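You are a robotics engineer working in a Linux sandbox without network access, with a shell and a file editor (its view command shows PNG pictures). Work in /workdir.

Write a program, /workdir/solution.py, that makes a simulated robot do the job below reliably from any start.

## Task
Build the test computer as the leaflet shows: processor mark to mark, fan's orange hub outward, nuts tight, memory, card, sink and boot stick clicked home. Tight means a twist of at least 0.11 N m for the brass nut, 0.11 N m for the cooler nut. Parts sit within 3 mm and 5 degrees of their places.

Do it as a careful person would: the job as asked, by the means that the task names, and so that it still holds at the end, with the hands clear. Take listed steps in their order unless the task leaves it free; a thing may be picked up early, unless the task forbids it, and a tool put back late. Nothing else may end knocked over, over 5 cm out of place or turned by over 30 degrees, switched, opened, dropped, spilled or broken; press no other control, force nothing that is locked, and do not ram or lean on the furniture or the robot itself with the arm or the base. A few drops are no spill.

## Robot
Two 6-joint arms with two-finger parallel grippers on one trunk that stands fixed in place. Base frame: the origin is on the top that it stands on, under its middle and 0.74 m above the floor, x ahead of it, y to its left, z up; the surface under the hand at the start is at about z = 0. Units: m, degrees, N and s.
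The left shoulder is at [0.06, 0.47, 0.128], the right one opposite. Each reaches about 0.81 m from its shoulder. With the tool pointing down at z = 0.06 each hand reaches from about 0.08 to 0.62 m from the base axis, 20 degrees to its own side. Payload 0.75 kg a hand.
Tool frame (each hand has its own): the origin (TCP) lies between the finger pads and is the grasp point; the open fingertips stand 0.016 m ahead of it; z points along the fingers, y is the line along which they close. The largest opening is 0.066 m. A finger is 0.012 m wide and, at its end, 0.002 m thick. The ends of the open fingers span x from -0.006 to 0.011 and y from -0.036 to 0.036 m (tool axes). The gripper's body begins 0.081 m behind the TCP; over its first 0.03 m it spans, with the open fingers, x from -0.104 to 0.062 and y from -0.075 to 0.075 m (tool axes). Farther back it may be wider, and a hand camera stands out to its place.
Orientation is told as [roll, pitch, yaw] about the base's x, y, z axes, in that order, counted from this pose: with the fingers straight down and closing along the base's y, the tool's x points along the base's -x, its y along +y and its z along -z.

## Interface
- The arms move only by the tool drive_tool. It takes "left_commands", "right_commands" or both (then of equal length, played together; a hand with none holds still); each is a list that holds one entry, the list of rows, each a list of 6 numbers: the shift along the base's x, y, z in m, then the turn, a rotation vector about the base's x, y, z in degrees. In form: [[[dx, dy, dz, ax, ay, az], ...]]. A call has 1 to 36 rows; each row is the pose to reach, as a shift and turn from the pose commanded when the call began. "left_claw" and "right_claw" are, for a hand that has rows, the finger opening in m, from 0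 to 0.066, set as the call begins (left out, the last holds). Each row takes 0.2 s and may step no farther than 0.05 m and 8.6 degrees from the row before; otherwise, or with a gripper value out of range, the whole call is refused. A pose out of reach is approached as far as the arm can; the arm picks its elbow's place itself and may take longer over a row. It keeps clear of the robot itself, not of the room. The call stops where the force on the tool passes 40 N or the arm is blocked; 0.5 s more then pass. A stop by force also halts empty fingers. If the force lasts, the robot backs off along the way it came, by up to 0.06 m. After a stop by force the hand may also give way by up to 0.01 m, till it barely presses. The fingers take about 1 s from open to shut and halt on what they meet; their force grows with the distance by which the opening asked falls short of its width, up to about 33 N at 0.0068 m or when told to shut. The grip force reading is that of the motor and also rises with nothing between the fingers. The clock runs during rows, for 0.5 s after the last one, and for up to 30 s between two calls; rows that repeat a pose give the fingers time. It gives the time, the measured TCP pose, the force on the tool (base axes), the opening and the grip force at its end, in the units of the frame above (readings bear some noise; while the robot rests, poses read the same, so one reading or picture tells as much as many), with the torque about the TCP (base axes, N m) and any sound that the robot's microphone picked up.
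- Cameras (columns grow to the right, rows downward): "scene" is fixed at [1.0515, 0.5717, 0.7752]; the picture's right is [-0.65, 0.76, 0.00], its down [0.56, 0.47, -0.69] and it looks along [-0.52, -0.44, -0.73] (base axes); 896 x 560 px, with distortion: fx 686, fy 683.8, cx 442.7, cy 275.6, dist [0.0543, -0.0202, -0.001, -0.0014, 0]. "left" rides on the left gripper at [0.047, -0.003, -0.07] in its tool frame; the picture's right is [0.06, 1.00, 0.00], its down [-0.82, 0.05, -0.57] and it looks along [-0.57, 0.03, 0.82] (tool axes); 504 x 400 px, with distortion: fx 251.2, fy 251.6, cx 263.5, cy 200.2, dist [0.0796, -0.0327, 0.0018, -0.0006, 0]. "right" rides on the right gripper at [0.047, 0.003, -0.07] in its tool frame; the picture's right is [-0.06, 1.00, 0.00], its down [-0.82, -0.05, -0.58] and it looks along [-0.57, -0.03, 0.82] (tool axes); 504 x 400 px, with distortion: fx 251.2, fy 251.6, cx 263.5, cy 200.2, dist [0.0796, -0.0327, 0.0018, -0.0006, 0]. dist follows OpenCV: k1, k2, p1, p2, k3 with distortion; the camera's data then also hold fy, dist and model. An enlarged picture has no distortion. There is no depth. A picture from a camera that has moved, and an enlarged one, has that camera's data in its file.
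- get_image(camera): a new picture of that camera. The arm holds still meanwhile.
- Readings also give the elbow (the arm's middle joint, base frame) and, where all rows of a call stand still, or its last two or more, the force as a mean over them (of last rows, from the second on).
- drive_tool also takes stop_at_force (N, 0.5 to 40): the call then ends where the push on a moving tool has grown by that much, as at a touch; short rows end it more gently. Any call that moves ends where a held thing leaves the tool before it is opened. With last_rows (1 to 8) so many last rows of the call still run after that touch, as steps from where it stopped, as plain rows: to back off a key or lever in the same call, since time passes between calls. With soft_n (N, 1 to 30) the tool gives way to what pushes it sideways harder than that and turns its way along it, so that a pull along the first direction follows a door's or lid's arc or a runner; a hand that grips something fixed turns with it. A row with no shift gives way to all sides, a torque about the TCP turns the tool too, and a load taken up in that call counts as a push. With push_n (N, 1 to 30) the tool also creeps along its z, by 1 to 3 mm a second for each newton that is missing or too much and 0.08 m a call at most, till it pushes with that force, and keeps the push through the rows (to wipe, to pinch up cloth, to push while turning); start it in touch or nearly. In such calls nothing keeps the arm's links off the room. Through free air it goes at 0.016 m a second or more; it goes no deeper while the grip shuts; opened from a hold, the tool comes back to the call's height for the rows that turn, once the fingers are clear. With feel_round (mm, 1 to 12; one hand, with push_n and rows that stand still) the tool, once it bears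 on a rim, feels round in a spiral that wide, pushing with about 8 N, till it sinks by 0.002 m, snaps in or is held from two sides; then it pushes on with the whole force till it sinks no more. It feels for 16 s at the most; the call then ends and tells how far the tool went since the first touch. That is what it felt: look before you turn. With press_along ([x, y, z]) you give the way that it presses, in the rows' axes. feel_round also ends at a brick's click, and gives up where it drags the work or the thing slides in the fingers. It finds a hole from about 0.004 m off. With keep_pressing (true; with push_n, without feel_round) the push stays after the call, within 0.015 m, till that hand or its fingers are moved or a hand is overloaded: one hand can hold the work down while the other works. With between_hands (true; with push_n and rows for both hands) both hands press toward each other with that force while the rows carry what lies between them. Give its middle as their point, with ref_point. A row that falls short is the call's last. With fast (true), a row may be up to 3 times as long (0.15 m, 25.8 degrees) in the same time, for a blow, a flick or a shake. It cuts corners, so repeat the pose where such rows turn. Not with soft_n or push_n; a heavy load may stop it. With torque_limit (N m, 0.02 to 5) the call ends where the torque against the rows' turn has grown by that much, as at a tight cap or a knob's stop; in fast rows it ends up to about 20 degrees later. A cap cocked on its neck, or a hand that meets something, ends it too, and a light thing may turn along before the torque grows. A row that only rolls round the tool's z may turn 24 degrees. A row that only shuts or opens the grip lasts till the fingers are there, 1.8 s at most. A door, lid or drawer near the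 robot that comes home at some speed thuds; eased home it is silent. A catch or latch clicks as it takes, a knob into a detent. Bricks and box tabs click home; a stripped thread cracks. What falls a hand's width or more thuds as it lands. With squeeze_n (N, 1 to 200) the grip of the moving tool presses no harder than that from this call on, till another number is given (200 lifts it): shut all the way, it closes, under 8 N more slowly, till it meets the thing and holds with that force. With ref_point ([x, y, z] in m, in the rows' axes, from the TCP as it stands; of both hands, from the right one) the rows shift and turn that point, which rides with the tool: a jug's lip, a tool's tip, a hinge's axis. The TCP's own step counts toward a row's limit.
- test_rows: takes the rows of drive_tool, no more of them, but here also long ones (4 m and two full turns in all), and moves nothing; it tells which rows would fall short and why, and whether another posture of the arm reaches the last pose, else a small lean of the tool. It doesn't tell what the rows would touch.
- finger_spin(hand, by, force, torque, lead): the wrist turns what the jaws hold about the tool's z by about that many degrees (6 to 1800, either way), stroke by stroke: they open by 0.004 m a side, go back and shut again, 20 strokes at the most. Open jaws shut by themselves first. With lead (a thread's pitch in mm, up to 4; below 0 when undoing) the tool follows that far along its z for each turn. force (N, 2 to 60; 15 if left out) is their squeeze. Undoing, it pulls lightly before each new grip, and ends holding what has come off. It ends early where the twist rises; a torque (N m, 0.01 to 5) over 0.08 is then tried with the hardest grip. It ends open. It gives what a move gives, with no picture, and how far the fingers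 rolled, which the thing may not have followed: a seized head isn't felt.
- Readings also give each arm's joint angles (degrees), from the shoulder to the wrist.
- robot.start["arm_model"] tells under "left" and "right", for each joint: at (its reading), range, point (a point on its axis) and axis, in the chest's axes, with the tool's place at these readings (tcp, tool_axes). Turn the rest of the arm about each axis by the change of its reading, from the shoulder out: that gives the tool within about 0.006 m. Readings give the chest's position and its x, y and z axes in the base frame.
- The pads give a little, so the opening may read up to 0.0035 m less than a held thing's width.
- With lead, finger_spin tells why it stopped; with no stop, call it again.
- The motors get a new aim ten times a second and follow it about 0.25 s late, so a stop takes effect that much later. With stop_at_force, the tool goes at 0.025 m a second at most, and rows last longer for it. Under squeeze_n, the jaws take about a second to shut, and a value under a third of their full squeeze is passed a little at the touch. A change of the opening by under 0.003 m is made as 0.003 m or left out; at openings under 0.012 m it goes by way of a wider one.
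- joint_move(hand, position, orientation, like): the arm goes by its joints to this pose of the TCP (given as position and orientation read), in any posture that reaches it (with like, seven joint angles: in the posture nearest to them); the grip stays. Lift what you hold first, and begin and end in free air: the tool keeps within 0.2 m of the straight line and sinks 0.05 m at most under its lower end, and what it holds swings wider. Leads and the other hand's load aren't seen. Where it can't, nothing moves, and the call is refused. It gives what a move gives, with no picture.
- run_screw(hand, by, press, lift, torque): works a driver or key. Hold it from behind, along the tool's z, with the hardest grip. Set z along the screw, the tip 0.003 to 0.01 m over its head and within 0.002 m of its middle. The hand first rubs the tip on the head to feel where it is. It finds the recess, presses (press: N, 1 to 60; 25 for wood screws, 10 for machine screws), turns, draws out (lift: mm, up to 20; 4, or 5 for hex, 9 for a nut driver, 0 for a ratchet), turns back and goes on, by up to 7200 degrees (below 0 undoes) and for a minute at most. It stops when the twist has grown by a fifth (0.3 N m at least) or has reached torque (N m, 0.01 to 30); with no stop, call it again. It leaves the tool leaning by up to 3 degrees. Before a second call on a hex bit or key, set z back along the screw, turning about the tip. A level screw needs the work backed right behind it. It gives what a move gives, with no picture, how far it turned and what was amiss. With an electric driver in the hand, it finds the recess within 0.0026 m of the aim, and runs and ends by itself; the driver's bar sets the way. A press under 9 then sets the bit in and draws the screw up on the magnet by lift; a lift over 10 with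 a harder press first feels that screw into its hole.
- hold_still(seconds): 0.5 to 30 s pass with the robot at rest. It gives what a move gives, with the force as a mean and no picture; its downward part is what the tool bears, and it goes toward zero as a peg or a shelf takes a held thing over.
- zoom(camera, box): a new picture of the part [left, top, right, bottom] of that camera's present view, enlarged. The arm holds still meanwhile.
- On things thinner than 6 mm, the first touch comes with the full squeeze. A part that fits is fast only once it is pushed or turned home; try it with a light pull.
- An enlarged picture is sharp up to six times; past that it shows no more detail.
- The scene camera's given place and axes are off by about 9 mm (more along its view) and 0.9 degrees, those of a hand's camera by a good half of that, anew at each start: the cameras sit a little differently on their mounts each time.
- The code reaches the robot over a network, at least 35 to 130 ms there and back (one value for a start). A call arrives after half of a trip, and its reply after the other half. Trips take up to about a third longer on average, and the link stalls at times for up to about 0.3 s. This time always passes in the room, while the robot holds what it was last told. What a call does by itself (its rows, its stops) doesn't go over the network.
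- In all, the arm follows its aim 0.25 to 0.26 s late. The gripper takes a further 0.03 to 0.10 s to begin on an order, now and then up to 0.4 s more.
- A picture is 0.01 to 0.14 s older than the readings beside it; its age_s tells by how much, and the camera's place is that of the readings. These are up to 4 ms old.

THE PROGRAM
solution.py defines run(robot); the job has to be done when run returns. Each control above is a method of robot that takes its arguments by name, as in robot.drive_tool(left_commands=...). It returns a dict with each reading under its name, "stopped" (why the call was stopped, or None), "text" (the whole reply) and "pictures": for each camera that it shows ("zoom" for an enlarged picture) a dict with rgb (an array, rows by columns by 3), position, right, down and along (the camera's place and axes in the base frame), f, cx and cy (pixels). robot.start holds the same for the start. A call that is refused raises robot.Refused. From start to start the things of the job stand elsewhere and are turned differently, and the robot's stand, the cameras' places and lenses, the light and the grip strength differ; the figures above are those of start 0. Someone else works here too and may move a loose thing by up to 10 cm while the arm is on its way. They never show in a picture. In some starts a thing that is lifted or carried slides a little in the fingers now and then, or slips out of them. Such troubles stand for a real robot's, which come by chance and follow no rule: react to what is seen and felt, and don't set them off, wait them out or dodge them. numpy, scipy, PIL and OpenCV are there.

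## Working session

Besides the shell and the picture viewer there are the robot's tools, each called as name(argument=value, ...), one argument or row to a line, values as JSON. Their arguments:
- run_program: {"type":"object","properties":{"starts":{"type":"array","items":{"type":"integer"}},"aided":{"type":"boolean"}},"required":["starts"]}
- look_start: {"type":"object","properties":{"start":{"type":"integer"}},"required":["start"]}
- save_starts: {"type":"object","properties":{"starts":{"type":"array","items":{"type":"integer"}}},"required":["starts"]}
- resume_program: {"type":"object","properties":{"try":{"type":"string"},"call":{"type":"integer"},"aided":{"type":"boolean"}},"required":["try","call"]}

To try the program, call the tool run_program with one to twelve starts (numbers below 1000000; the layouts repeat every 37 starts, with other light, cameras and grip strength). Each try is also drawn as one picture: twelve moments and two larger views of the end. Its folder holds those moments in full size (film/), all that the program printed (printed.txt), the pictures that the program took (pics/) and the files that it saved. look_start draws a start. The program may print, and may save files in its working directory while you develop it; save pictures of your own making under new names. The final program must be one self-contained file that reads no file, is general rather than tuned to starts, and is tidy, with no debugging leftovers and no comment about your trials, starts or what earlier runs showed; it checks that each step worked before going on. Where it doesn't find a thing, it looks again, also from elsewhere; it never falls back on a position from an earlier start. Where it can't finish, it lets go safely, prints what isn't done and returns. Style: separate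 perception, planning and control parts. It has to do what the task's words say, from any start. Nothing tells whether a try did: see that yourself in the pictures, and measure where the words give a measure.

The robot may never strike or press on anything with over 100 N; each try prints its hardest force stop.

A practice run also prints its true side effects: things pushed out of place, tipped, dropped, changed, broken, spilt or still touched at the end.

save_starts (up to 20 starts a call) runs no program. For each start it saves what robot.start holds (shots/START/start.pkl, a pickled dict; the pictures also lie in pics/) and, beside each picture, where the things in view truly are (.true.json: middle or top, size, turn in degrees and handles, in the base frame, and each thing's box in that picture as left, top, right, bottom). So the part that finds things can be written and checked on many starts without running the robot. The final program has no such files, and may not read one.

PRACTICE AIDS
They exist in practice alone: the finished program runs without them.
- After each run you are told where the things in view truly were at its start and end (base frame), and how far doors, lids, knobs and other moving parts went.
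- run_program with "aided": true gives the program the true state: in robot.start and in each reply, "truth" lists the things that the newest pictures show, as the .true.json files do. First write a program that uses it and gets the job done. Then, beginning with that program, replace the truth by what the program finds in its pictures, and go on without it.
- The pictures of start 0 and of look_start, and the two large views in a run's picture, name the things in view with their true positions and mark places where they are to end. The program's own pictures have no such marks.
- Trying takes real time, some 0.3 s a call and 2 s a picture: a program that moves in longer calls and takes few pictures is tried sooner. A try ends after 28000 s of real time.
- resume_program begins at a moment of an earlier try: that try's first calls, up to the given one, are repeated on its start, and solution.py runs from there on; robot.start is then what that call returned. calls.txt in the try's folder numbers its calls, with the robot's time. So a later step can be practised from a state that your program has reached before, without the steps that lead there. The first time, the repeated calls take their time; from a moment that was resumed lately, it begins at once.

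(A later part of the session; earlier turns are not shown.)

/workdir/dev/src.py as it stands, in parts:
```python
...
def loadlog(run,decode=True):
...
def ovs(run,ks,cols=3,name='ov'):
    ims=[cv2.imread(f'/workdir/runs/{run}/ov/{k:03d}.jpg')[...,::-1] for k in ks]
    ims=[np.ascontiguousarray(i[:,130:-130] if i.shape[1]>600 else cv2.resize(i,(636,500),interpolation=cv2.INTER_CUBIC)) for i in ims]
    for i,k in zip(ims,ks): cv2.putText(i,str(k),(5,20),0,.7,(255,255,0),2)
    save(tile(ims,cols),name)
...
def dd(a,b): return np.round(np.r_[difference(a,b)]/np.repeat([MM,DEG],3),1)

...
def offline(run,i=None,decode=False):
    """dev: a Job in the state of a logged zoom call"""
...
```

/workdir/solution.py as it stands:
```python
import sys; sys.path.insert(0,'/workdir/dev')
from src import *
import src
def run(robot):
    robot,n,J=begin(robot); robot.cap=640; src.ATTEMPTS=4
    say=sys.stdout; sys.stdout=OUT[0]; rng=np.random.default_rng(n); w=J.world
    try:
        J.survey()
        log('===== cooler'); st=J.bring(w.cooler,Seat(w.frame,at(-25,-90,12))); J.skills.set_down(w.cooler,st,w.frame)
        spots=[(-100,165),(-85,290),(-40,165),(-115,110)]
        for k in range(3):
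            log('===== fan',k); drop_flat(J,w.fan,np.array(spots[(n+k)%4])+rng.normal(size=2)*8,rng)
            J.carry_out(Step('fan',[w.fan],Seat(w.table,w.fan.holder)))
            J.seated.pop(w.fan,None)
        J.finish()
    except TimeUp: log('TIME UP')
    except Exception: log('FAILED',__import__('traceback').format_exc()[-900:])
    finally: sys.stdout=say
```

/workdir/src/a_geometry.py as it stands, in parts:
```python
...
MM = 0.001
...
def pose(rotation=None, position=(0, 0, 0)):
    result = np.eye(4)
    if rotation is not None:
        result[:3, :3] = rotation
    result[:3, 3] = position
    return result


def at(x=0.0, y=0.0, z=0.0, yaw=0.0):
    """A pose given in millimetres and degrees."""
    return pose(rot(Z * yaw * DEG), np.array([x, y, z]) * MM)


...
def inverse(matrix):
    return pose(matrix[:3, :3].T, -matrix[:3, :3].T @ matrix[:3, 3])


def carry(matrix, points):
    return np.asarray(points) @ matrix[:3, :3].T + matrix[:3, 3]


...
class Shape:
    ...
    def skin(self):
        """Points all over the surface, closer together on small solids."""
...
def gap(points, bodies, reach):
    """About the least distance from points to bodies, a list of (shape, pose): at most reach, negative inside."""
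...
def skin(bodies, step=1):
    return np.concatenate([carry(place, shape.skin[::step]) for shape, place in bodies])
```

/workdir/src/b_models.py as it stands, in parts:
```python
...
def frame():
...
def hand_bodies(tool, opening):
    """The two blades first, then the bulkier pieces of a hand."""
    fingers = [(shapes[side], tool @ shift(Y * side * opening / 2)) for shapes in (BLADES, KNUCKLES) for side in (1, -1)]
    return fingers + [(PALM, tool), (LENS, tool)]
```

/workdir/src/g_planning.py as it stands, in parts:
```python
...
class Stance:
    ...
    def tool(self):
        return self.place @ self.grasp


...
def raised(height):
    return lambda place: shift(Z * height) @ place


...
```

```bash
cd /workdir; for s in 78 81 84 163; do echo "######## $s"; ./lg 025_start$s | awk '/===== cooler/,0' | head -70; done
```

```text
######## 78
[57 69] ===== cooler
[57 69] ROUTE tower cooler [('l', 9, 45), ('l', 2, 57), ('r', 2, 57), ('r', 1, 23)] True
[65 84] grip tower cooler 39.6 40.0 32.6
[67 85] taken [ 1.59 -1.07 -7.01] 39.6 [-1.7 0.8 -0.6 -0.3 -0.7 -0.3]
[74 102] meet 1.49 58.3 [-0.82 1.1 -2.3 ] [ 0.71 -1.3 0.4 ]
[76 103] meet 0.57 58.3 [-3.16 -5.72 -2.3 ] [ 0.71 -1.3 0.4 ]
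[77 105] grip tower cooler 39.6 40.0 32.7
[81 108] passed [-0.8 1. -0.7 -0.6 -0.1 -0.4]
[92 130] ===== fan 0
[100 144] grip fan 24.1 25.0 33.1
[102 145] taken [ 0.29 -0.79 -4.7 ] 24.1 [ 1.7 0.4 -0.3 -0.3 0.3 0.4]
[103 150] DROP fan 5 [-40. 137.5 60.4 -54.7 -5. 9.6]
[114 177] locate fan 13 0.9 1.35 3 [-63.5 216.8 24.4 89.5 5.6 6. ]
[115 177] twins fan scene [ 158.85 -158.85] 557
[117 212] twins fan left [-80.71 80.71] 194
fan: no room to raise the fan
[117 212] TROUBLE Trouble('no room to raise the fan') 
[127 238] locate fan 13 0.89 1.26 3 [-63.8 216.8 23.8 89.7 5.6 5.9]
[128 238] twins fan scene [ 489.98 -489.98] 557
fan: no room to raise the fan
[128 238] TROUBLE Trouble('no room to raise the fan') 
[138 294] locate fan 13 0.89 1.26 3 [-63.7 216.7 24. 89.6 5.6 5.9]
[139 294] twins fan scene [ 490.22 -490.22] 557
fan: no room to raise the fan
[139 294] TROUBLE Trouble('no room to raise the fan') 
[149 350] locate fan 13 0.9 1.24 3 [-63.9 216.8 23.7 89.8 5.6 5.9]
[150 350] twins fan scene [ 489.3 -489.3] 558
fan: no room to raise the fan
[150 350] TROUBLE Trouble('no room to raise the fan') 
[152 383] FAILED Traceback (most recent call last):
 File "solution.py", line 13, in run
 J.carry_out(Step('fan',[w.fan],Seat(w.table,w.fan.holder)))
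 ~~~~~~~~~~~^^^^^^^^^^^^^^^^^^^^^^^^^^^^^^^^^^^^^^^^^^^^^^^^
 File "/workdir/src/j_job.py", line 257, in carry_out
 raise Trouble(f"giving up on the {step.title}")
src.Trouble: giving up on the fan

######## 81
[68 81] ===== cooler
[68 81] ROUTE tower cooler [('l', 4, 45), ('l', 3, 69), ('r', 1, 30), ('r', 10, 30)] True
[75 98] grip tower cooler 39.6 40.0 33.2
[77 99] taken [-0.12 -0.18 -6.4 ] 39.6 [-0.8 0.1 -1.2 0.2 -0.6 -0.3]
[78 101] TEXT left hand out of reach, approached as far as the arm can: row 4 (row 4: joint 5 at its end (1 is at the shoulder); short by 0.012 m and 1.0 degrees)
[80 103] TEXT left hand out of reach, approached as far as the arm can: row 2 (row 2: joint 5 at its end (1 is at the shoulder); short by 0.014 m and 2.0 degrees)
[88 117] meet 0.53 57.6 [ 1.2 2. -0.7] [ 1. -0.2 -0.8]
[92 120] meet 1.2 57.6 [3.4 4.5 0.4] [ 1. -0.2 -0.8]
[93 121] grip tower cooler 39.6 40.0 32.7
[97 125] passed [ 0.9 -0.7 1. 0.4 -0.3 0. ]
[106 139] ===== fan 0
[117 154] grip fan 24.0 25.0 33.6
[119 155] taken [ 0.18 0.01 -5. ] 24.0 [ 2.1 -0.2 -0. 0.1 0.6 0. ]
[120 159] DROP fan 5 [-82.6 263.2 20. -55.2 1. -2. ]
[131 185] locate fan 13 0.88 1.2 3 [-80.4 352.3 16.8 90. -1.5 -1.4]
[132 185] twins fan scene [ 211.03 -211.03] 562
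fan: no room to raise the fan
[132 185] TROUBLE Trouble('no room to raise the fan') 
[142 237] locate fan 13 0.88 1.2 3 [-80.4 352.3 16.9 90. -1.5 -1.4]
[143 237] twins fan scene [ 209.43 -209.43] 562
fan: no room to raise the fan
[143 237] TROUBLE Trouble('no room to raise the fan') 
[153 291] locate fan 13 0.88 1.21 3 [-80.4 352.2 16.9 90. -1.5 -1.5]
[154 291] twins fan scene [ 198.21 -198.21] 562
fan: no room to raise the fan
[154 291] TROUBLE Trouble('no room to raise the fan') 
[164 345] locate fan 13 0.88 1.24 3 [-80.4 352.2 16.9 90. -1.5 -1.5]
[165 345] twins fan scene [ 214.7 -214.7] 562
fan: no room to raise the fan
[165 345] TROUBLE Trouble('no room to raise the fan') 
[167 377] FAILED Traceback (most recent call last):
 File "solution.py", line 13, in run
 J.carry_out(Step('fan',[w.fan],Seat(w.table,w.fan.holder)))
 ~~~~~~~~~~~^^^^^^^^^^^^^^^^^^^^^^^^^^^^^^^^^^^^^^^^^^^^^^^^
 File "/workdir/src/j_job.py", line 257, in carry_out
 raise Trouble(f"giving up on the {step.title}")
src.Trouble: giving up on the fan

######## 84
[36 38] ===== cooler
[36 38] ROUTE tower cooler [('l', 1, 0), ('l', 2, 0), ('r', 3, 30), ('r', 3, 30)] False
[45 50] grip tower cooler 39.5 40.0 33.1
[47 52] taken [-0. 0.91 -6. ] 39.5 [ 1.2 1.2 0.7 -0.7 0.1 0.1]
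[58 67] ROUTE tower cooler [('r', 3, 30), ('r', 3, 30)] False
[67 86] grip tower cooler 40.3 40.0 32.4
[69 87] taken [-0.88 -0.01 -7.4 ] 40.0 [ 4.7 5.2 1.2 -3.1 2.3 -1.2]
[80 106] ===== fan 0
[90 119] grip fan 24.2 25.0 33.4
[92 120] taken [ 0.23 -1.1 -4.2 ] 24.2 [ 0.5 0.7 -0.2 -0.5 0.3 0. ]
[93 126] DROP fan 4 [ -92.2 134.5 274.3 21.8 -68.2 -130.8]
[94 127] TEXT heard: thud
[104 152] locate fan 13 0.84 1.59 3 [-84.3 186.6 23.5 89.3 14.3 13.7]
[105 152] twins fan scene [-33.27 33.27] 285
[107 186] twins fan left [-143.17 143.17] 205
[107 186] SWING left 10.36 [ -83.8 186.3 23.9 -18.5 118. -117.3] [-123. 131.7 19.8 -37.7 27.9 -68.2] [-0.66 -0.21 -0.72] [-0.66 -0.21 -0.72]
[111 193] before edge [-0.43 -0.76 -0.08] [-1.5 0.28 -0.1 ]
[113 195] before edge [0.64 0.1 0.12] [ 1.72 -1.18 0.1 ]
[114 196] under [ 0.84 -0.36 1.09] [ 8.69 -5.88 -0.98]
[115 198] swung [-0.16 -1.18 -0.38] [ 2.33 -1.87 -3.09] 66.0
[116 199] grip fan 0.0 25.12 26.3
fan: the fingers missed the fan
[118 201] TROUBLE Missing('the fingers missed the fan') 
[128 222] locate fan 13 0.91 1.57 3 [-103.2 183.7 24.4 90. 3.8 3.2]
[129 222] twins fan scene [-0.58 0.58] 64
[131 257] twins fan left [-157.26 157.26] 223
[131 257] SWING left 11.12 [-103. 183.6 24.3 -4.9 125.4 -124.7] [-152.5 139.6 21.4 -40.7 38.1 -79.3] [-0.78 -0.06 -0.63] [-0.78 -0.06 -0.63]
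[134 266] before edge [0.29 0.46 0.14] [ 4.86 -4.03 0.22]
[136 268] before edge [-0.48 0.17 -0.64] [-3.25 2.85 2.09]
[137 269] under [1.18 0.67 0.05] [ 7.78 -5.39 -1.27]
[138 270] swung [0.25 0.3 1.39] [ 8.1 -5.98 -3.17] 66.0
[139 271] grip fan 26.0 25.12 32.2
[147 278] UNSEEN in hand fan
[147 278] raised [-0.28 -0.9 -0.8 ] 25.5 [ 0.1 0. 0. -0. 0. 0. ]
[147 278] ROUTE fan [('l', 0, 51), ('l', 2, 0), ('l', 1, 7), ('l', 1, 8)] False
[157 293] ROUTE fan [('l', 1, 7), ('l', 1, 8)] False
[166 300] grip fan 24.2 25.0 33.0
[168 302] taken [ 0.72 -0.39 -4.3 ] 24.2 [ 1.1 -1.4 0.1 1. 0.6 0.1]
[176 314] enter 0 0.35
[184 319] REVIEW fan [T, T] True 0.0 0.4 [-0.3 0.4 0.1 0.1 0.4 0.1]
[185 319] twins fan scene [ 214.75 -214.75] 228
[185 319] ===== fan 1
[193 333] grip fan 24.2 25.0 33.2
[195 334] taken [-0.08 -0.01 -5.1 ] 24.2 [-0.4 -0.7 -0.4 0.6 -0.2 -0.1]
[196 338] DROP fan 4 [-91.3 264.1 21.2 -55. 2.8 -5. ]
[207 368] locate fan 13 0.9 1.39 3 [-83.4 353.4 21.9 93.6 -4.2 -4.5]
[208 368] twins fan scene [-151.58 151.58] 242
[208 368] SHOVE 0.98 [ 1.54 15.89 1. ]
[212 409] shove [-0.83 -1.32 0.32] [ 3.69 -4.84 -2.88]
[213 410] shove [-0.21 -0.85 0.11] [ 3.71 -6.14 -3.28]
[214 410] shove [-0.46 -0.41 0.71] [ 4. -5.84 -1.28]
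[215 411] shove [-0.14 -0.83 0.19] [ 4.31 -5.93 -2.48]
[222 419] locate fan 13 0.89 1.21 3 [-68.7 366.9 22.2 93.2 -11.5 -13.1]
[222 419] SWING left 10.86 [-68.7 366.9 22.2 93.2 -11.5 -13.1] [-93.5 278.6 14.1 11.7 71.3 150.2] [-0.22 -0.74 -0.63] [-0.22 -0.74 -0.63]
[225 458] before edge [-0.06 -0.36 -0.45] [1.29 0.12 1.9 ]
[226 459] before edge [-0.7 0.27 -0.12] [-1.72 0.87 2.59]
[227 460] under [-0.98 1.4 0.07] [ 4.58 1.37 -1.99]
[228 462] swung [-1.35 0.24 0.68] [-0.5 0.99 -4.6 ] 66.0
[229 463] grip fan 24.2 25.12 32.9
[231 464] raised [-0.69 0.28 -5.6 ] 24.2 [-0.7 -1.6 -0.8 1.2 1.5 -0.2]
[231 464] ROUTE fan [('l', 0, 51), ('l', 1, 2)] False
[241 476] enter 0 0.37
[250 483] REVIEW fan [T, T] True 0.0 0.54 [0.5 0.2 0.2 0.2 0.4 0.1]
[251 483] twins fan scene [-232. 232.] 232
fan: the fan's orange hub doesn't face outward
[251 483] TROUBLE Trouble("the fan's orange hub doesn't face outward") 
[261 513] locate fan 13 0.82 0.62 3 [ -89.4 235.1 4.5 -0.7 0.4 -179.8]
[262 513] twins fan scene [ 231. -231.] 231
[262 513] ROUTE fan [('l', 1, 8), ('l', 1, 8)] False
[268 550] grip fan 24.2 25.0 32.8
######## 163
[66 91] ===== cooler
[66 91] ROUTE tower cooler [('l', 1, 0), ('l', 2, 0), ('r', 7, 38), ('r', 7, 37)] False
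[74 106] grip tower cooler 39.6 40.0 33.2
[76 107] taken [ 0.53 -0. -6.4 ] 39.6 [-2.6 0.9 -0.2 -0.6 -0.9 -0.1]
[85 121] UNSEEN in hand tower cooler
[92 130] ROUTE tower cooler [('l', 2, 15), ('l', 1, 15), ('r', 7, 38), ('r', 7, 37)] False
[98 137] FAILED Traceback (most recent call last):
 File "solution.py", line 9, in run
 log('===== cooler'); st=J.bring(w.cooler,Seat(w.frame,at(-25,-90,12))); J.skills.set_down(w.cooler,st,w.frame)
 ~~~~~~~^^^^^^^^^^^^^^^^^^^^^^^^^^^^^^^^^^^^^^^
 File "/workdir/src/j_job.py", line 153, in bring
 skills.take(part, stances[0])
 ~~~~~~~~~~~^^^^^^^^^^^^^^^^^^
 File "/workdir/src/i_skills.py", line 207, in take
 self.straddle(hand, part, stance, roomy_opening(self.world, part, stance))
 ~~~~~~~~~~~~~^^^^^^^^^^^^^^^^^^^^^^^^^^^^^^^^^^^^^^^^^^^^^^^^^^^^^^^^^^^^^
 File "/workdir/src/i_skills.py", line 187, in straddle
 raise Missing(f"the {part.name} isn't where it was")
src.Missing: the tower cooler isn't where it was
```

```bash
cd /workdir; ls -l --time-style=full-iso runs/025_start*/log.txt runs/025_start84/film.png solution.py | cut -c30-; awk '/===== cooler/,0' runs/025_start163/log.txt | sed -e 's/np.True_/T/g; s/np.False_/F/g; s/  */ /g' | cut -c1-150 | head -70; ./lg 025_start84 | tail -22
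```

```text
885 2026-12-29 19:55:20.333932517 +0000 runs/025_start163/log.txt
100 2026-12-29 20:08:33.757896885 +0000 runs/025_start78/log.txt
310 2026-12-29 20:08:49.077896197 +0000 runs/025_start81/log.txt
960 1970-01-01 00:00:00.000000000 +0000 runs/025_start84/film.png
492 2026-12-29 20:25:27.157851375 +0000 runs/025_start84/log.txt
831 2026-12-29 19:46:06.257957400 +0000 solution.py
[66 91] ===== cooler
[66 91] ROUTE tower cooler [('l', 1, 0), ('l', 2, 0), ('r', 7, 38), ('r', 7, 37)] False
[69 100] #38 left trays: ok s=0.66 n=242 z=1.0 [-0.2 -0.3 -0.7] [-0. -0. 0.]
[69 100] #39 left tower cooler: ok s=0.76 n=387 z=1.9 [-0.3 -0.1 0.6] [ 0.1 -0.1 -0.1]
[73 104] at grasp 0.77 False [ 0.23 0.58 -0.14] [-0.4 0.1 0.8]
[74 106] grip tower cooler 39.6 40.0 33.2
[76 107] crept 1.17
[76 107] #40 left tower cooler: ok s=0.73 n=338 z=0.6 [0.1 0. 0.1] [ 0.6 -0.5 0.1]
[76 107] taken [ 0.53 -0. -6.4 ] 39.6 [-2.6 0.9 -0.2 -0.6 -0.9 -0.1]
[76 107] travel left 12 4.43
[78 114] #41 left frame: ok s=0.57 n=316 z=1.4 [ 0.5 -1.1 0.6] [-0.2 -0.1 -0.2]
[78 114] #42 left tower cooler: NO s=0.16 n=321 z=1.2 [0.2 0.4 0. ] [-0.5 0.3 0. ]
[79 114] #43 left tower cooler: NO s=0.17 n=320 z=0.8 [ 0.2 0.3 -0.1] [-0.4 0.3 -0.1]
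[80 114] #44 left tower cooler: NO s=0.28 n=329 z=2.1 [-3.2 -6.1 -0.3] [-6.4 3.7 0.9]
[81 114] #45 scene tower cooler: NO s=0.21 n=393 z=1.0 [-0.7 -1.5 3.5] [ 2.1 -0.9 0. ]
[83 118] #46 left tower cooler: ok s=0.62 n=369 z=3.2 [-0.6 -1.7 -2.9] [-59.4 30.3 0.3]
[85 121] #47 scene tower cooler: ok s=0.64 n=350 z=4.0 [-17.6 -33.5 -2.5] [-58.6 31.6 -0.5]
[85 121] UNSEEN in hand tower cooler
[85 121] sight [1 0] [23. 28.8 15.5 1.3 -0.6 2.8]
[89 126] lower -0.5 1.5 [0. 0.] 0.0 [27.5 24.1 -1.1 1.3 -0.7 2.8] [9.2 4.98 1.94]
[92 130] ROUTE tower cooler [('l', 2, 15), ('l', 1, 15), ('r', 7, 38), ('r', 7, 37)] False
[94 137] #48 left frame: ok s=0.52 n=345 z=2.4 [-1.7 -0.9 -0.8] [-0.2 0.1 0.5]
[94 137] #49 left tower cooler: NO s=0.25 n=371 z=1.0 [-1.5 -0.1 -0.2] [-0.1 -0.9 -0.6]
[95 137] crept 1.28
[96 137] #50 left frame: ok s=0.55 n=353 z=0.6 [-0.1 0. 0.1] [-0. 0. 0.]
[96 137] #51 left tower cooler: NO s=0.33 n=305 z=2.7 [ 2.3 15.4 -0.3] [ -6.3 0.7 -11.5]
[97 137] #52 scene frame: ok s=0.65 n=491 z=0.8 [-0.5 -0.2 0. ] [ 0. -0. 0.1]
[97 137] #53 scene tower cooler: NO s=0.25 n=389 z=1.3 [-0.6 -0.1 0.5] [-0.1 -0.8 -1.4]
[98 137] #54 scene frame: ok s=0.66 n=493 z=0.2 [-0. -0. -0.] [ 0. 0. -0.]
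[98 137] #55 scene tower cooler: NO s=0.27 n=409 z=1.9 [ 5.7 -9.6 1.8] [ 6.2 4.3 -0.5]
[98 137] FAILED Traceback (most recent call last):
 File "solution.py", line 9, in run
 log('===== cooler'); st=J.bring(w.cooler,Seat(w.frame,at(-25,-90,12))); J.skills.set_down(w.cooler,st,w.frame)
 ~~~~~~~^^^^^^^^^^^^^^^^^^^^^^^^^^^^^^^^^^^^^^^
 File "/workdir/src/j_job.py", line 153, in bring
 skills.take(part, stances[0])
 ~~~~~~~~~~~^^^^^^^^^^^^^^^^^^
 File "/workdir/src/i_skills.py", line 207, in take
 self.straddle(hand, part, stance, roomy_opening(self.world, part, stance))
 ~~~~~~~~~~~~~^^^^^^^^^^^^^^^^^^^^^^^^^^^^^^^^^^^^^^^^^^^^^^^^^^^^^^^^^^^^^
 File "/workdir/src/i_skills.py", line 187, in straddle
 raise Missing(f"the {part.name} isn't where it was")
src.Missing: the tower cooler isn't where it was

[231 464] raised [-0.69 0.28 -5.6 ] 24.2 [-0.7 -1.6 -0.8 1.2 1.5 -0.2]
[231 464] ROUTE fan [('l', 0, 51), ('l', 1, 2)] False
[241 476] enter 0 0.37
[250 483] REVIEW fan [T, T] True 0.0 0.54 [0.5 0.2 0.2 0.2 0.4 0.1]
[251 483] twins fan scene [-232. 232.] 232
fan: the fan's orange hub doesn't face outward
[251 483] TROUBLE Trouble("the fan's orange hub doesn't face outward") 
[261 513] locate fan 13 0.82 0.62 3 [ -89.4 235.1 4.5 -0.7 0.4 -179.8]
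[262 513] twins fan scene [ 231. -231.] 231
[262 513] ROUTE fan [('l', 1, 8), ('l', 1, 8)] False
[268 550] grip fan 24.2 25.0 32.8
[270 552] taken [ 0.01 -0.11 -4.2 ] 24.2 [-0.6 -0.2 -0.9 0.1 -0.6 -0.2]
[279 563] enter 0 0.51
[287 569] REVIEW fan [T, T] True 0.0 0.35 [-0.1 0.3 0.2 0. 0.2 0. ]
[288 569] twins fan scene [ 212.12 -212.12] 231
[288 569] ===== fan 2
[295 582] grip fan 24.2 25.0 32.9
[297 583] taken [ 0.52 -0.2 -4.3 ] 24.2 [ 0.1 -0.7 -0.5 0.5 0.2 -0.1]
[298 587] DROP fan 5 [-69.3 151.6 30.2 -50.6 26.3 -49.8]
[309 620] locate fan 13 0.87 1.53 3 [-11. 203.4 26.2 85.6 -35.6 -36.7]
[310 620] twins fan scene [-52.88 52.88] 283
[311 655] TIME UP
```

```bash
cd /workdir; for d in runs/023_start* runs/020_start* runs/024_start*; do echo "$d $(stat -c %w $d/log.txt | cut -c12-19) $(stat -c %y $d/log.txt | cut -c12-19) $(tail -1 $d/calls.txt) $(tail -1 $d/log.txt | cut -c1-60)"; done
```

```text
runs/023_start32 15:54:38 18:10:52 1258 1978.1 s drive_tool [1258 1978] RSS 519 cpu 250.08
runs/023_start33 15:54:03 18:15:14 1308 2018.9 s drive_tool [1308 2019] RSS 464 cpu 351.86
runs/023_start34 15:54:02 18:03:29 1245 1949.1 s drive_tool [1245 1949] RSS 402 cpu 220.62
runs/023_start35 15:53:32 18:04:35 1234 1913.3 s drive_tool [1234 1913] RSS 397 cpu 215.19
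runs/023_start75 15:54:37 18:49:18 1177 2804.5 s drive_tool [1177 2804] RSS 591 cpu 1331.69
runs/023_start77 15:54:40 18:13:18 1253 2017.0 s drive_tool [1253 2017] RSS 411 cpu 272.36
runs/023_start79 15:53:32 18:13:10 1257 1954.0 s drive_tool [1257 1954] RSS 399 cpu 208.2
runs/023_start82 15:53:32 18:26:35 1290 2397.7 s drive_tool [1290 2398] RSS 550 cpu 793.8
runs/023_start83 15:54:01 18:08:25 1284 1920.4 s drive_tool [1284 1920] RSS 399 cpu 194.72
runs/023_start86 15:53:32 18:05:44 1249 1894.1 s drive_tool [1249 1894] RSS 400 cpu 198.5
runs/023_start91 15:54:01 18:08:29 1246 1900.6 s drive_tool [1246 1901] RSS 401 cpu 202.23
runs/023_start93 15:54:37 18:50:19 1367 2802.4 s drive_tool [1367 2802] RSS 493 cpu 1050.31
runs/020_start20 11:55:15 14:19:45 1163 1834.2 s drive_tool [1163 1834] RSS 404 cpu 216.87
runs/020_start21 11:54:24 14:27:36 1260 1925.9 s drive_tool [1260 1926] RSS 400 cpu 249.61
runs/020_start22 11:56:22 14:03:31 1143 1702.5 s drive_tool [1143 1702] RSS 368 cpu 198.05
runs/020_start23 11:55:25 14:43:12 1345 2160.7 s drive_tool [1345 2161] RSS 506 cpu 419.95
runs/020_start24 11:54:26 14:27:37 1286 1968.9 s drive_tool [1286 1969] RSS 434 cpu 254.66
runs/020_start25 11:54:27 14:05:02 1101 1723.0 s drive_tool [1101 1723] RSS 390 cpu 207.02
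runs/020_start26 11:55:23 14:16:49 1243 1929.5 s drive_tool [1243 1930] RSS 368 cpu 230.2
runs/020_start27 11:56:32 14:18:20 1225 1951.4 s drive_tool [1225 1951] RSS 405 cpu 274.55
runs/020_start28 11:54:28 14:01:32 1093 1669.1 s drive_tool [1093 1669] RSS 405 cpu 197.82
runs/020_start29 11:56:32 15:11:34 1619 2333.3 s drive_tool [1619 2333] RSS 417 cpu 289.42
runs/020_start30 11:56:28 14:36:30 1219 2097.2 s drive_tool [1219 2097] RSS 545 cpu 774.43
runs/020_start31 11:55:24 14:45:02 1284 2089.2 s drive_tool [1284 2089] RSS 370 cpu 266.7
runs/024_start109 19:13:08 19:38:32 188 365.8 s drive_tool Not done: main board, brass nut on the board, brass nut on t
runs/024_start112 19:13:07 19:34:59 160 290.6 s drive_tool Not done: brass nut on the board, brass nut on the board, co
runs/024_start130 19:13:08 19:37:22 175 345.2 s drive_tool Not done: brass nut on the board, brass nut on the board, co
runs/024_start146 19:13:07 19:40:46 188 392.3 s drive_tool Not done: main board, brass nut on the board, brass nut on t
```

```bash
cd /workdir; ./py - <<'EOF'
from src import *
ovs('025_start163',[40,42,44,45,46,47],3,'t')
EOF
```

```text
(no output)
```

View /workdir/pics/t.png

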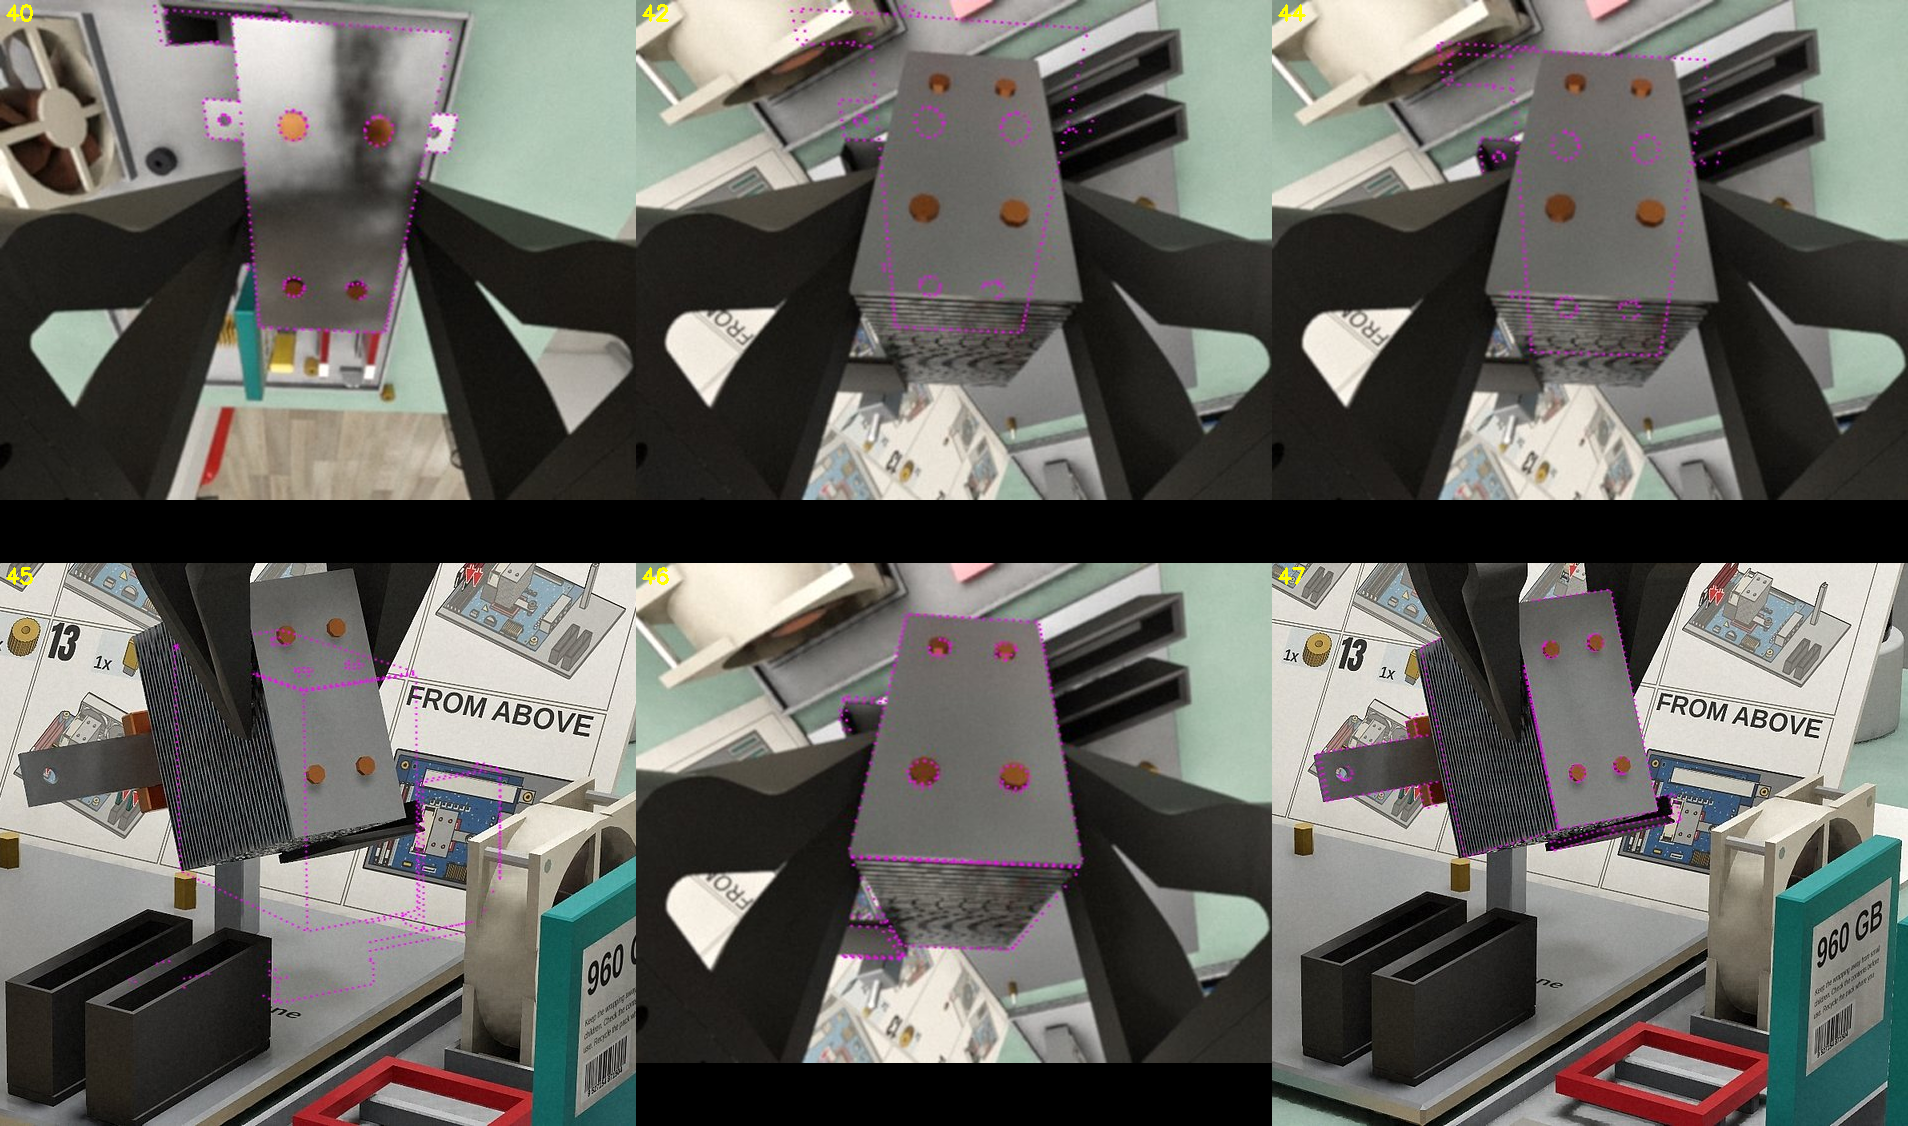

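```bash
cd /workdir; grep -n "^def gap" -A32 src/a_geometry.py; grep -n "^PAD\|^TIP" src/*.py; sed -n 139,152p src/b_models.py; cat > /tmp/c1.py <<'EOF'
from src import *
L=loadlog('025_start163',False)
for i in range(74,92):
    n,k,r=L[i]; print(i,n,r.get('t'),r.get('left_position'),r.get('left_force'),r.get('left_torque'),r.get('left_opening'),r.get('stopped'))
L,J,w=offline(L,76); c=w.cooler
print(dd(at(),w.frame.pose),dd(at(),c.pose))
L,J,w=offline(L,78); c=w.cooler
print(dd(at(),c.pose), dd(at(),w.arms['left'].tool.pose))
for h in range(-14,150,10):
    pts=carry(raised(h*MM)(c.pose),c.shape.skin)
    print(h,[(t.name,round(gap(pts,[t.body],.03)/MM,1)) for t in w.things if t is not c and t.known and gap(pts,[t.body],.03)<.02])
EOF
./py /tmp/c1.py
```

```text
202:def gap(points, bodies, reach):
203-    """About the least distance from points to bodies, a list of (shape, pose): at most reach, negative inside."""
204-    if not bodies:
205-        return reach
206-    points = np.ascontiguousarray(points.T)
207-    corners = np.array([place[:3] for _, place in bodies]) @ np.array([shape.box for shape, _ in bodies])
208-    apart = np.maximum(corners.min(axis=2) - points.max(axis=1), points.min(axis=1) - corners.max(axis=2)).max(axis=1)
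209-    for index in np.argsort(apart):
210-        margin = max(reach, 0)
211-        if apart[index] > margin:
212-            break
213-        shape, place = bodies[index]
214-        local = place[:3, :3].T @ (points - place[:3, 3:])
215-        local = local[:, ((local > shape.low[:, None] - margin) & (local < shape.high[:, None] + margin)).all(axis=0)]
216-        if not local.size:
217-            continue
218-        near = True
219-        for axis, coordinates in enumerate(local):
220-            near = near & (np.abs(coordinates - shape.middles[:, axis, None]) < shape.halves[:, axis, None] + margin)
221-        solid, point = np.nonzero(near)
222-        if len(solid):
223-            counts = shape.plane_count[solid]
224-            pair, rank = ranges(counts)
225-            planes = shape.planes[shape.first_plane[solid][pair] + rank]
226-            outside = np.einsum("ij,ji->i", planes[:, :3], local[:, point[pair]]) + planes[:, 3]
227-            reach = min(reach, np.maximum.reduceat(outside, np.cumsum(counts) - counts).min())
228-    return reach
229-
230-
231-def skin(bodies, step=1):
232-    return np.concatenate([carry(place, shape.skin[::step]) for shape, place in bodies])
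src/b_models.py:210:PAD = np.array([3.3, 0, 11.3]) * MM
src/b_models.py:211:TIP = np.array([[-1.3, 0, 15.3], [8.4, 0, 15.3]]) * MM
def cooler():
    solids = [box((-40, 40), (-20, 20), (30, 105.5), (120, 120, 120)), box((-40, 40), (-20, 20), (105.5, 106.1), PALE),
              box(about(0, 17.8), about(0, 17.8), (0, 8), COPPER), box((-20, 20), (-14, 14), (8, 30), COPPER, False),
              box((-9.1, 9.1), (-61, 61), (8, 11), PALE)]
    for side in (1, -1):
        solids += [rod((22.1 * side, y), 3, (106.1, 107.4), COPPER, sides=12) for y in (9, -9)]
        solids += [spot(0, 52 * side, 2.7, 11, BLACK),
                   box((41 * side, 43.5 * side), (-48.5, -20), (24, 72), BLACK),
                   box((33 * side, 43.5 * side), (-48.5, -46), (24, 72), BLACK),
                   box((32 * side, 43.5 * side), (-48.5, -20), (24, 27), BLACK)]
    return Shape(solids)


def fan():
74 drive_tool 105.7 [0.3613, 0.3099, 0.1095] [3.4, -1.3, 1.2] [-0.02, 0.11, -0.02] 0.0396 None
75 drive_tool 106.9 [0.3576, 0.3108, 0.1376] [0.5, 0.0, -6.4] [0.02, -0.09, -0.07] 0.0396 None
76 zoom None None None None None None
77 drive_tool 113.5 [0.4098, 0.0999, 0.1341] [4.3, 6.3, 1.8] [0.27, 0.04, -0.29] 0.0396 None
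78 zoom None None None None None None
79 zoom None None None None None None
80 zoom None None None None None None
81 zoom None None None None None None
82 drive_tool 117.8 [0.4094, 0.1003, 0.133] [3.0, -3.3, -2.7] [-0.02, -0.16, 0.03] 0.0396 None
83 zoom None None None None None None
84 drive_tool 120.7 [0.4091, 0.1004, 0.1329] [3.3, -3.0, -1.5] [0.12, -0.03, 0.09] 0.0396 None
85 zoom None None None None None None
86 joint_move 124.0 [0.4123, 0.098, 0.1228] [4.4, 10.5, 2.5] [-0.03, 0.31, -0.44] 0.0396 None
87 joint_move 124.8 [0.4123, 0.0975, 0.1191] [-3.9, 19.5, -3.1] [-0.18, 0.03, -0.46] 0.0396 None
88 joint_move 125.6 [0.4135, 0.096, 0.1192] [11.6, 1.5, -0.7] [0.37, 0.17, -0.39] 0.0396 None
89 joint_move 126.4 [0.4135, 0.0956, 0.1162] [9.2, 5.0, 1.9] [0.08, 0.18, -0.37] 0.0396 None
90 joint_move 127.3 [0.413, 0.0962, 0.1149] [-6.3, 8.6, -5.2] [0.01, -0.13, 0.01] 0.0396 None
91 drive_tool 128.1 [0.4135, 0.0943, 0.1144] [5.9, -5.3, 1.9] [0.09, 0.03, 0.0] 0.0539 None
[-34.1  17.5  -0.    0.   -0.    0.1] [-95.1 375.3  32.2  -0.3   0.5   0.1]
[ -34.5  169.5   29.     1.6    0.5 -117.3] [ -37.1  165.4  132.  -152.6  -92.8   -2.9]
-14 [('trays', np.float64(4.3)), ('frame', np.float64(-1.6)), ('contact frame', np.float64(18.4)), ('fan', np.float64(-5.8))]
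-4 [('trays', np.float64(14.0)), ('frame', np.float64(-1.6)), ('contact frame', np.float64(18.4)), ('fan', np.float64(-4.8))]
6 [('frame', np.float64(-1.6)), ('contact frame', np.float64(19.4)), ('fan', np.float64(-2.9))]
16 [('frame', np.float64(-1.4)), ('fan', np.float64(-1.9))]
26 [('frame', np.float64(7.8)), ('fan', np.float64(-1.8))]
36 [('frame', np.float64(17.7)), ('fan', np.float64(5.5))]
46 [('fan', np.float64(15.5))]
56 [('fan', np.float64(17.5))]
66 [('fan', np.float64(18.9))]
76 []
86 []
96 []
106 []
116 []
126 []
136 []
146 []
```

```bash
cd /workdir; cat > /tmp/c2.py <<'EOF'
from src import *
L,J,w=offline(loadlog('025_start163',False),76); c=w.cooler; arm=w.arms['left']; hand=J.skills.hands[arm]
rows=np.array(L[77][1]['left_commands'][0]); c0=hand.command
print(L[77][2]['text'][:600])
T0=arm.tool.pose; off=inverse(w.stand.pose@c0)@T0
for r in rows:
    C=pose(rot(r[3:]*DEG)@c0[:3,:3],c0[:3,3]+r[:3]); T=w.stand.pose@C@off; P=T@c.local
    pts=carry(P,c.shape.skin); hp=skin(hand_bodies(T,.04),2)
    print(np.round(C[:3,3]/MM),dd(at(),P),[(t.name,float(round(gap(pts,[t.body],.03)/MM,1))) for t in w.things if t is not c and t.known and gap(pts,[t.body],.03)<.02],'| hand',[(t.name,float(round(gap(hp,[t.body],.03)/MM,1))) for t in w.things if t is not c and t.known and gap(hp,[t.body],.03)<.02])
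EOF
./py /tmp/c2.py
```

```text
t: 113.5
left_position: [0.4098, 0.0999, 0.1341]
left_orientation: [0.8, 0.0, -115.4]
left_force: [4.3, 6.3, 1.8]
left_torque: [0.27, 0.04, -0.29]
left_opening: 0.0396
left_grip_force: 32.7
left_joint angles: [46.8, 31.5, 0.0, 62.2, -0.4, 85.6, -68.7]
left_elbow: [0.202, 0.319, 0.3529]
right_position: [0.2821, -0.5016, 0.2706]
right_orientation: [0.0, -13.4, 0.0]
right_force: [1.5, 0.0, 1.0]
right_torque: [0.01, -0.01, -0.06]
right_opening: 0.0205
right_grip_force: 0.1
right_joint angles: [-10.2, -33.6, 0.0, 113.2, 2.4, 87.3, -10.1]
right_elbow: [-0.055, -0.449, 0.4111]
left joints allow a tur
[361. 308. 160.] [-97.9 375.3  39.5  -0.4   0.9   0.2] [] | hand []
[361. 308. 173.] [-98.5 375.4  52.2  -0.4   0.9   0.1] [] | hand []
[360. 308. 193.] [-99.5 375.5  72.6  -0.5   1.    0.4] [] | hand []
[358. 309. 226.] [-101.1  376.1  105.2   -0.5    1.     0.2] [] | hand []
[359. 307. 260.] [-101.5  375.3  140.2   -0.1    1.6   -1.4] [] | hand []
[373. 286. 262.] [-79.9 353.7 141.3  -0.9  -1.3  -8.8] [] | hand []
[384. 263. 264.] [-62.4 330.1 142.6  -1.6  -3.8 -16.2] [] | hand []
[394. 240. 265.] [-45.8 305.5 143.9  -2.1  -6.4 -23.6] [] | hand []
[403. 217. 266.] [-30.8 279.4 145.2  -2.5  -9.  -30.9] [] | hand []
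[410. 193. 267.] [-16.7 252.7 146.7  -2.7 -11.9 -38.3] [] | hand []
[414. 172. 268.] [ -8.8 229.5 148.8  -2.5 -13.6 -45.7] [] | hand []
[414. 161. 270.] [ -8.7 221.2 151.   -1.  -12.6 -53.5] [] | hand []
[413. 150. 272.] [ -8.1 210.6 153.1   0.1 -12.  -61.2] [] | hand []
[412. 138. 273.] [ -8.5 200.1 154.4   1.1 -11.3 -69. ] [] | hand []
[410. 128. 274.] [ -9.7 189.6 155.1   2.  -10.6 -76.7] [] | hand []
[407. 117. 273.] [-12.  179.3 155.1   2.8  -9.8 -84.5] [] | hand []
[403. 108. 273.] [-15.2 169.2 154.4   3.5  -8.9 -92.3] [] | hand []
[399.  98. 271.] [ -19.4  159.5  153.     4.    -8.  -100.1] [] | hand []
[394.  90. 269.] [ -24.8  150.3  150.9    4.4   -7.  -107.9] [] | hand []
[388.  82. 266.] [ -31.2  141.6  148.1    4.6   -5.9 -115.6] [] | hand []
[384.  76. 253.] [ -36.1  135.2  134.5    4.6   -4.6 -121.1] [('frame', 15.0)] | hand []
[384.  77. 237.] [ -34.5  134.8  118.8    4.6   -6.1 -120. ] [('frame', 4.6)] | hand []
[385.  76. 199.] [ -33.5  133.6   80.9    4.6   -6.1 -119.7] [('frame', 3.6)] | hand []
[384.  74. 175.] [ -34.3  131.    56.7    4.6   -6.2 -120.2] [('frame', 2.1)] | hand []
[386.  73. 149.] [ -33.8  133.3   29.9    4.3   -4.6 -119.6] [('frame', -1.7)] | hand []
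[386.  73. 140.] [ -33.7  133.2   21.2    4.3   -4.6 -119.9] [('trays', 19.3), ('frame', -1.7)] | hand [('frame', 17.8)]
```

```bash
cd /workdir; sed -n 1,118p src/e_estimate.py; grep -c UNSEEN runs/02[03]_*/log.txt | grep -v ":0"; grep -h UNSEEN runs/02[03]_*/log.txt | cut -d' ' -f3- | sort | uniq -c
```

```text
# ======================================================================================
# Perception: one joint estimate of where the arms, the cameras and the things truly are
# ======================================================================================


class Node:
    """A pose relative to a parent. Its error is a shift and a turn in its own axes."""

    def __init__(self, parent, local):
        self.parent, self.local, self.errors = parent, local, None

    @property
    def pose(self):
        return self.local if self.parent is None else self.parent.pose @ self.local

    def lineage(self):
        return [self] + (self.parent.lineage() if self.parent else [])

    def effect(self, centre):
        """The shift at centre and the turn that each of its six errors causes."""
        place = self.pose
        axes = place[:3, :3]
        return np.block([[axes, np.cross(axes.T, centre - place[:3, 3]).T], [np.zeros((3, 3)), axes]])

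    def correct(self, step):
        self.local = self.local @ pose(rot(step[3:]), step[:3])


class Linkage(Node):
    """An arm from the shoulder to the tool. Its errors are the offsets of the joints' readings."""

    def __init__(self, parent):
        super().__init__(parent, at())
        self.joints, self.offsets = np.zeros(6), np.zeros(6)

    def effect(self, centre):
        base = self.parent.pose
        return np.kron(np.eye(2), base[:3, :3]) @ self.posture.jacobian(carry(inverse(base), centre))

    def correct(self, step):
        self.offsets = self.offsets + step
        self.place(self.joints)

    def place(self, joints):
        self.joints, self.posture = joints, posture(joints + self.offsets)
        self.local = self.posture.tool


class Thing(Node):
    def __init__(self, name, shape, parent, local, kind=None):
        super().__init__(parent, local)
        self.name, self.shape, self.kind = name, shape, kind
        self.known, self.moved, self.holder, self.haunts = True, False, None, []

    @property
    def body(self):
        return self.shape, self.pose

    @property
    def middle(self):
        return carry(self.pose, (self.shape.low + self.shape.high) / 2)


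class Estimate:
    """A Kalman filter over the errors of a tree of nodes."""

    def __init__(self):
        self.nodes, self.covariance = [], np.zeros((0, 0))

    def add(self, node, doubt):
        node.errors = slice(len(self.covariance), len(self.covariance) + 6)
        self.nodes.append(node)
        self.covariance = np.pad(self.covariance, (0, 6))
        self.loosen(node, doubt)
        return node

    def loosen(self, node, doubt):
        self.covariance[node.errors, node.errors] += doubt

    def fade(self, node, share):
        self.covariance[node.errors] *= share
        self.covariance[:, node.errors] *= share

    def attach(self, node, parent, local, doubt):
        node.parent, node.local = parent, local
        self.fade(node, 0)
        self.loosen(node, doubt)

    def rows(self, node, reference, centre):
        rows = np.zeros((6, len(self.covariance)))
        for sign, end in ((1, node), (-1, reference)):
            for link in end.lineage():
                rows[:, link.errors] += sign * link.effect(centre)
        return rows

    def doubt(self, node, reference, centre):
        """The covariance of one node's pose as seen from another."""
        rows = self.rows(node, reference, centre)
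        return rows @ self.covariance @ rows.T + spread(0.02, 0.01)

    def update(self, node, reference, found):
        """Take in a fit of node that was made, under the present doubt, in pictures from reference."""
        rows = self.rows(node, reference, found.centre)
        cross = self.covariance @ rows.T
        prior = rows @ cross + spread(0.02, 0.01)
        information = np.linalg.solve(np.eye(6) + found.information @ spread(0.1, 0.06), found.information)
        errors = cross @ np.linalg.solve(prior, found.step)
        self.covariance -= cross @ np.linalg.solve(np.eye(6) + information @ prior, information) @ cross.T
        self.covariance = (self.covariance + self.covariance.T) / 2
        for each in self.nodes:
            each.correct(errors[each.errors])


def restated(doubt, axes, centre=np.zeros(3)):
    """A covariance about centre and along axes, both given in a node's frame, as one of the node's errors."""
    change = np.block([[axes, np.cross(axes.T, -centre).T], [np.zeros((3, 3)), axes]])
    return change @ doubt @ change.T

runs/020_start24/log.txt:1
runs/023_start79/log.txt:1
      1 UNSEEN in hand coin cell
      1 UNSEEN in hand fan
```

```bash
cd /workdir; grep -n "^def fit(" -B62 -A48 src/c_vision.py | cut -d- -f2- | cut -c1-150; grep -n "^def motion" -A22 src/a_geometry.py
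```

```text
        return np.zeros((1, 6))
    blur = max(1.0, np.round(np.prod(np.sort(np.maximum(pixels, 1))[-3:]) ** (1 / 3) / 3))
    cloud = random.normal(size=(2 * tries, 6)) * np.where(pixels > blur / 2, 1.15, 0.3)
    cloud[0] = 0
    for _ in range(12):
        scores = edge_scores(view, edges, cloud @ basis.T, centre, blur) / len(rows)
        best = cloud[np.argsort(-(scores - 0.002 * (cloud ** 2).sum(axis=1)))]
        best = distinct(best[:8 * keep], pixels, 0.8 * blur)[:keep]
        if blur <= 1 and len(cloud) < tries:
            break
        jitter = np.minimum(0.6 * blur / pixels, 0.5)
        blur = max(1.0, np.floor(blur / 1.4))
        parents = best[(random.random(tries // 2) ** 2 * len(best)).astype(int)]
        cloud = np.concatenate([best, parents + random.normal(size=parents.shape) * jitter])
    return distinct(best, pixels, 4)[:3] @ basis.T


def distinct(ranked, scales, distance):
    """The ranked points without those that lie close to a better one."""
    close = np.linalg.norm((ranked[:, None] - ranked[None]) * scales, axis=2) < distance
    kept = []
    for index in range(len(ranked)):
        if not close[index, kept].any():
            kept.append(index)
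    return ranked[kept]


def polish(view, trace, centre, prior, step, reaches=(4, 3, 3, 2, 2)):
    """Least squares of the distances between the model's edges and the picture's, under the prior.
    Blur spills light over every edge toward its dark side, by a seventh unknown in pixels."""
    firmness, state = np.linalg.inv(np.pad(prior, (0, 1)) + np.diag([0] * 6 + [SPILL ** 2])), np.r_[step, 0]
    for stage, reach in enumerate(reaches):
        step, spill = state[:6], state[6]
        if stage in (0, 2):
            drawn = motion(step, centre)
            edges = trace(drawn, 3, 450)
            if len(edges.points) < 6:
                return Fit(np.zeros(6), centre, np.zeros((6, 6)), 0.0, 0, 0.0)
        change = motion(step, centre) @ inverse(drawn)
        points = carry(change, edges.points)
        pixels, normals, depth = image_normals(view, points, edges.tangents @ change[:3, :3].T)
        sides = sample(view.tones(0.8), pixels[:, None] + np.array([[-3], [3]]) * normals[:, None]).mean(axis=2)
        darkward = np.tanh(sides[:, 0] - sides[:, 1])
        offsets, strength = nearby_edges(view, pixels + spill * darkward[:, None] * normals, normals, edges.steps, reach + 1, 0.8)
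        strength = strength / (strength + 0.12) * (strength > 0.025)
        pick = np.arange(len(points)), (strength * np.exp(-2 * (offsets / reach) ** 2)).argmax(axis=1)
        miss = offsets[pick]
        weight = strength[pick] / (1 + (miss / (0.25 * reach)) ** 2) ** 2 / (0.4 * reach) ** 2
        rows = np.c_[motion_rows(view, points, normals, centre + step[:3]), darkward]
        information = rows.T @ (rows * weight[:, None])
        state = state + np.linalg.solve(information + firmness, rows.T @ (weight * miss) - firmness @ state)
    tolerance = np.clip(0.18 * MM * view.f / depth, 0.8, 1.2)
    support = (np.minimum(strength[pick] / 0.4, 1) * np.exp(-0.5 * (miss / tolerance) ** 2)).mean()
    information = information[:6, :6] - np.outer(information[:6, 6], information[6, :6]) / (information + firmness)[6, 6]
    return Fit(state[:6], centre, information, support, len(points), np.sqrt(state[:6] @ firmness[:6, :6] @ state[:6]))


def best_fit(fits):
    most = max(found.count for found in fits) + 1
    return max(fits, key=lambda found: found.support * (found.count / most) ** 0.3 - 0.004 * found.surprise ** 2)


350:def fit(view, trace, centre, prior, effort=1):
    """The rigid correction that makes a traced outline agree best with the view; more effort for wide priors."""
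    random = np.random.default_rng(0)
    edges = trace(at(), 5, 260)
    steps = [step for _ in range(effort) for step in search(view, edges, centre, prior, random)]
    best = best_fit([polish(view, trace, centre, prior, step) for step in steps])
    if effort > 1:
        steps = search(view, trace(best.change, 5, 260), centre + best.step[:3], prior / 9, random)
        best = best_fit([best] + [polish(view, trace, centre, prior, best.step + step) for step in steps])
    return best


@dataclass
class Sighting:
    """A pose, the doubt left, and how well the edges, the colours and how many of the views bear it out."""
    place: np.ndarray
    doubt: np.ndarray
    support: float
    colours: float
    witnesses: int

    @property
    def merit(self):
        return self.support + 0.12 * self.colours


def fit_in_all(sights, shape, place, prior):
    """Fit a shape in several views in turn, twice over."""
    def fit_in(sight, doubt, effort):
        centre = carry(place, (shape.low + shape.high) / 2)
        return fit(sight.view, tracer(sight.view, [(shape, place)], sight.bodies), centre, doubt + spread(0.7, 0.3), effort)

    for doubt, effort in ((prior, 2), (prior / 4, 1)):
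        for sight in sights:
            found = fit_in(sight, doubt, effort)
            if found.count >= 25 and found.support > 0.35:
                place = found.change @ place
                doubt = np.linalg.inv(np.linalg.inv(doubt) + np.linalg.solve(np.eye(6) + found.information @ spread(1, 1.5),
                                                                             found.information))
    fits = [fit_in(sight, spread(0.3, 0.3), 1) for sight in sights]
    note("all", dd(at(), place), [(round(found.support, 2), found.count) for found in fits]) if DEBUG else None
    weights = np.sqrt([found.count for found in fits]) + 1e-6
    colours = [sight.score(shape, place[:3, :3], place[None, :3, 3])[0] for sight in sights]
    return Sighting(place, doubt, np.average([found.support for found in fits], weights=weights),
                    np.average(colours, weights=weights), sum(found.count >= 25 and found.support > 0.42 for found in fits))


def likeness(tones, expected, light, hue):
    """The log-likelihood of tones where others are expected, with some scatter in lightness and in hue. Shadows darken."""
```

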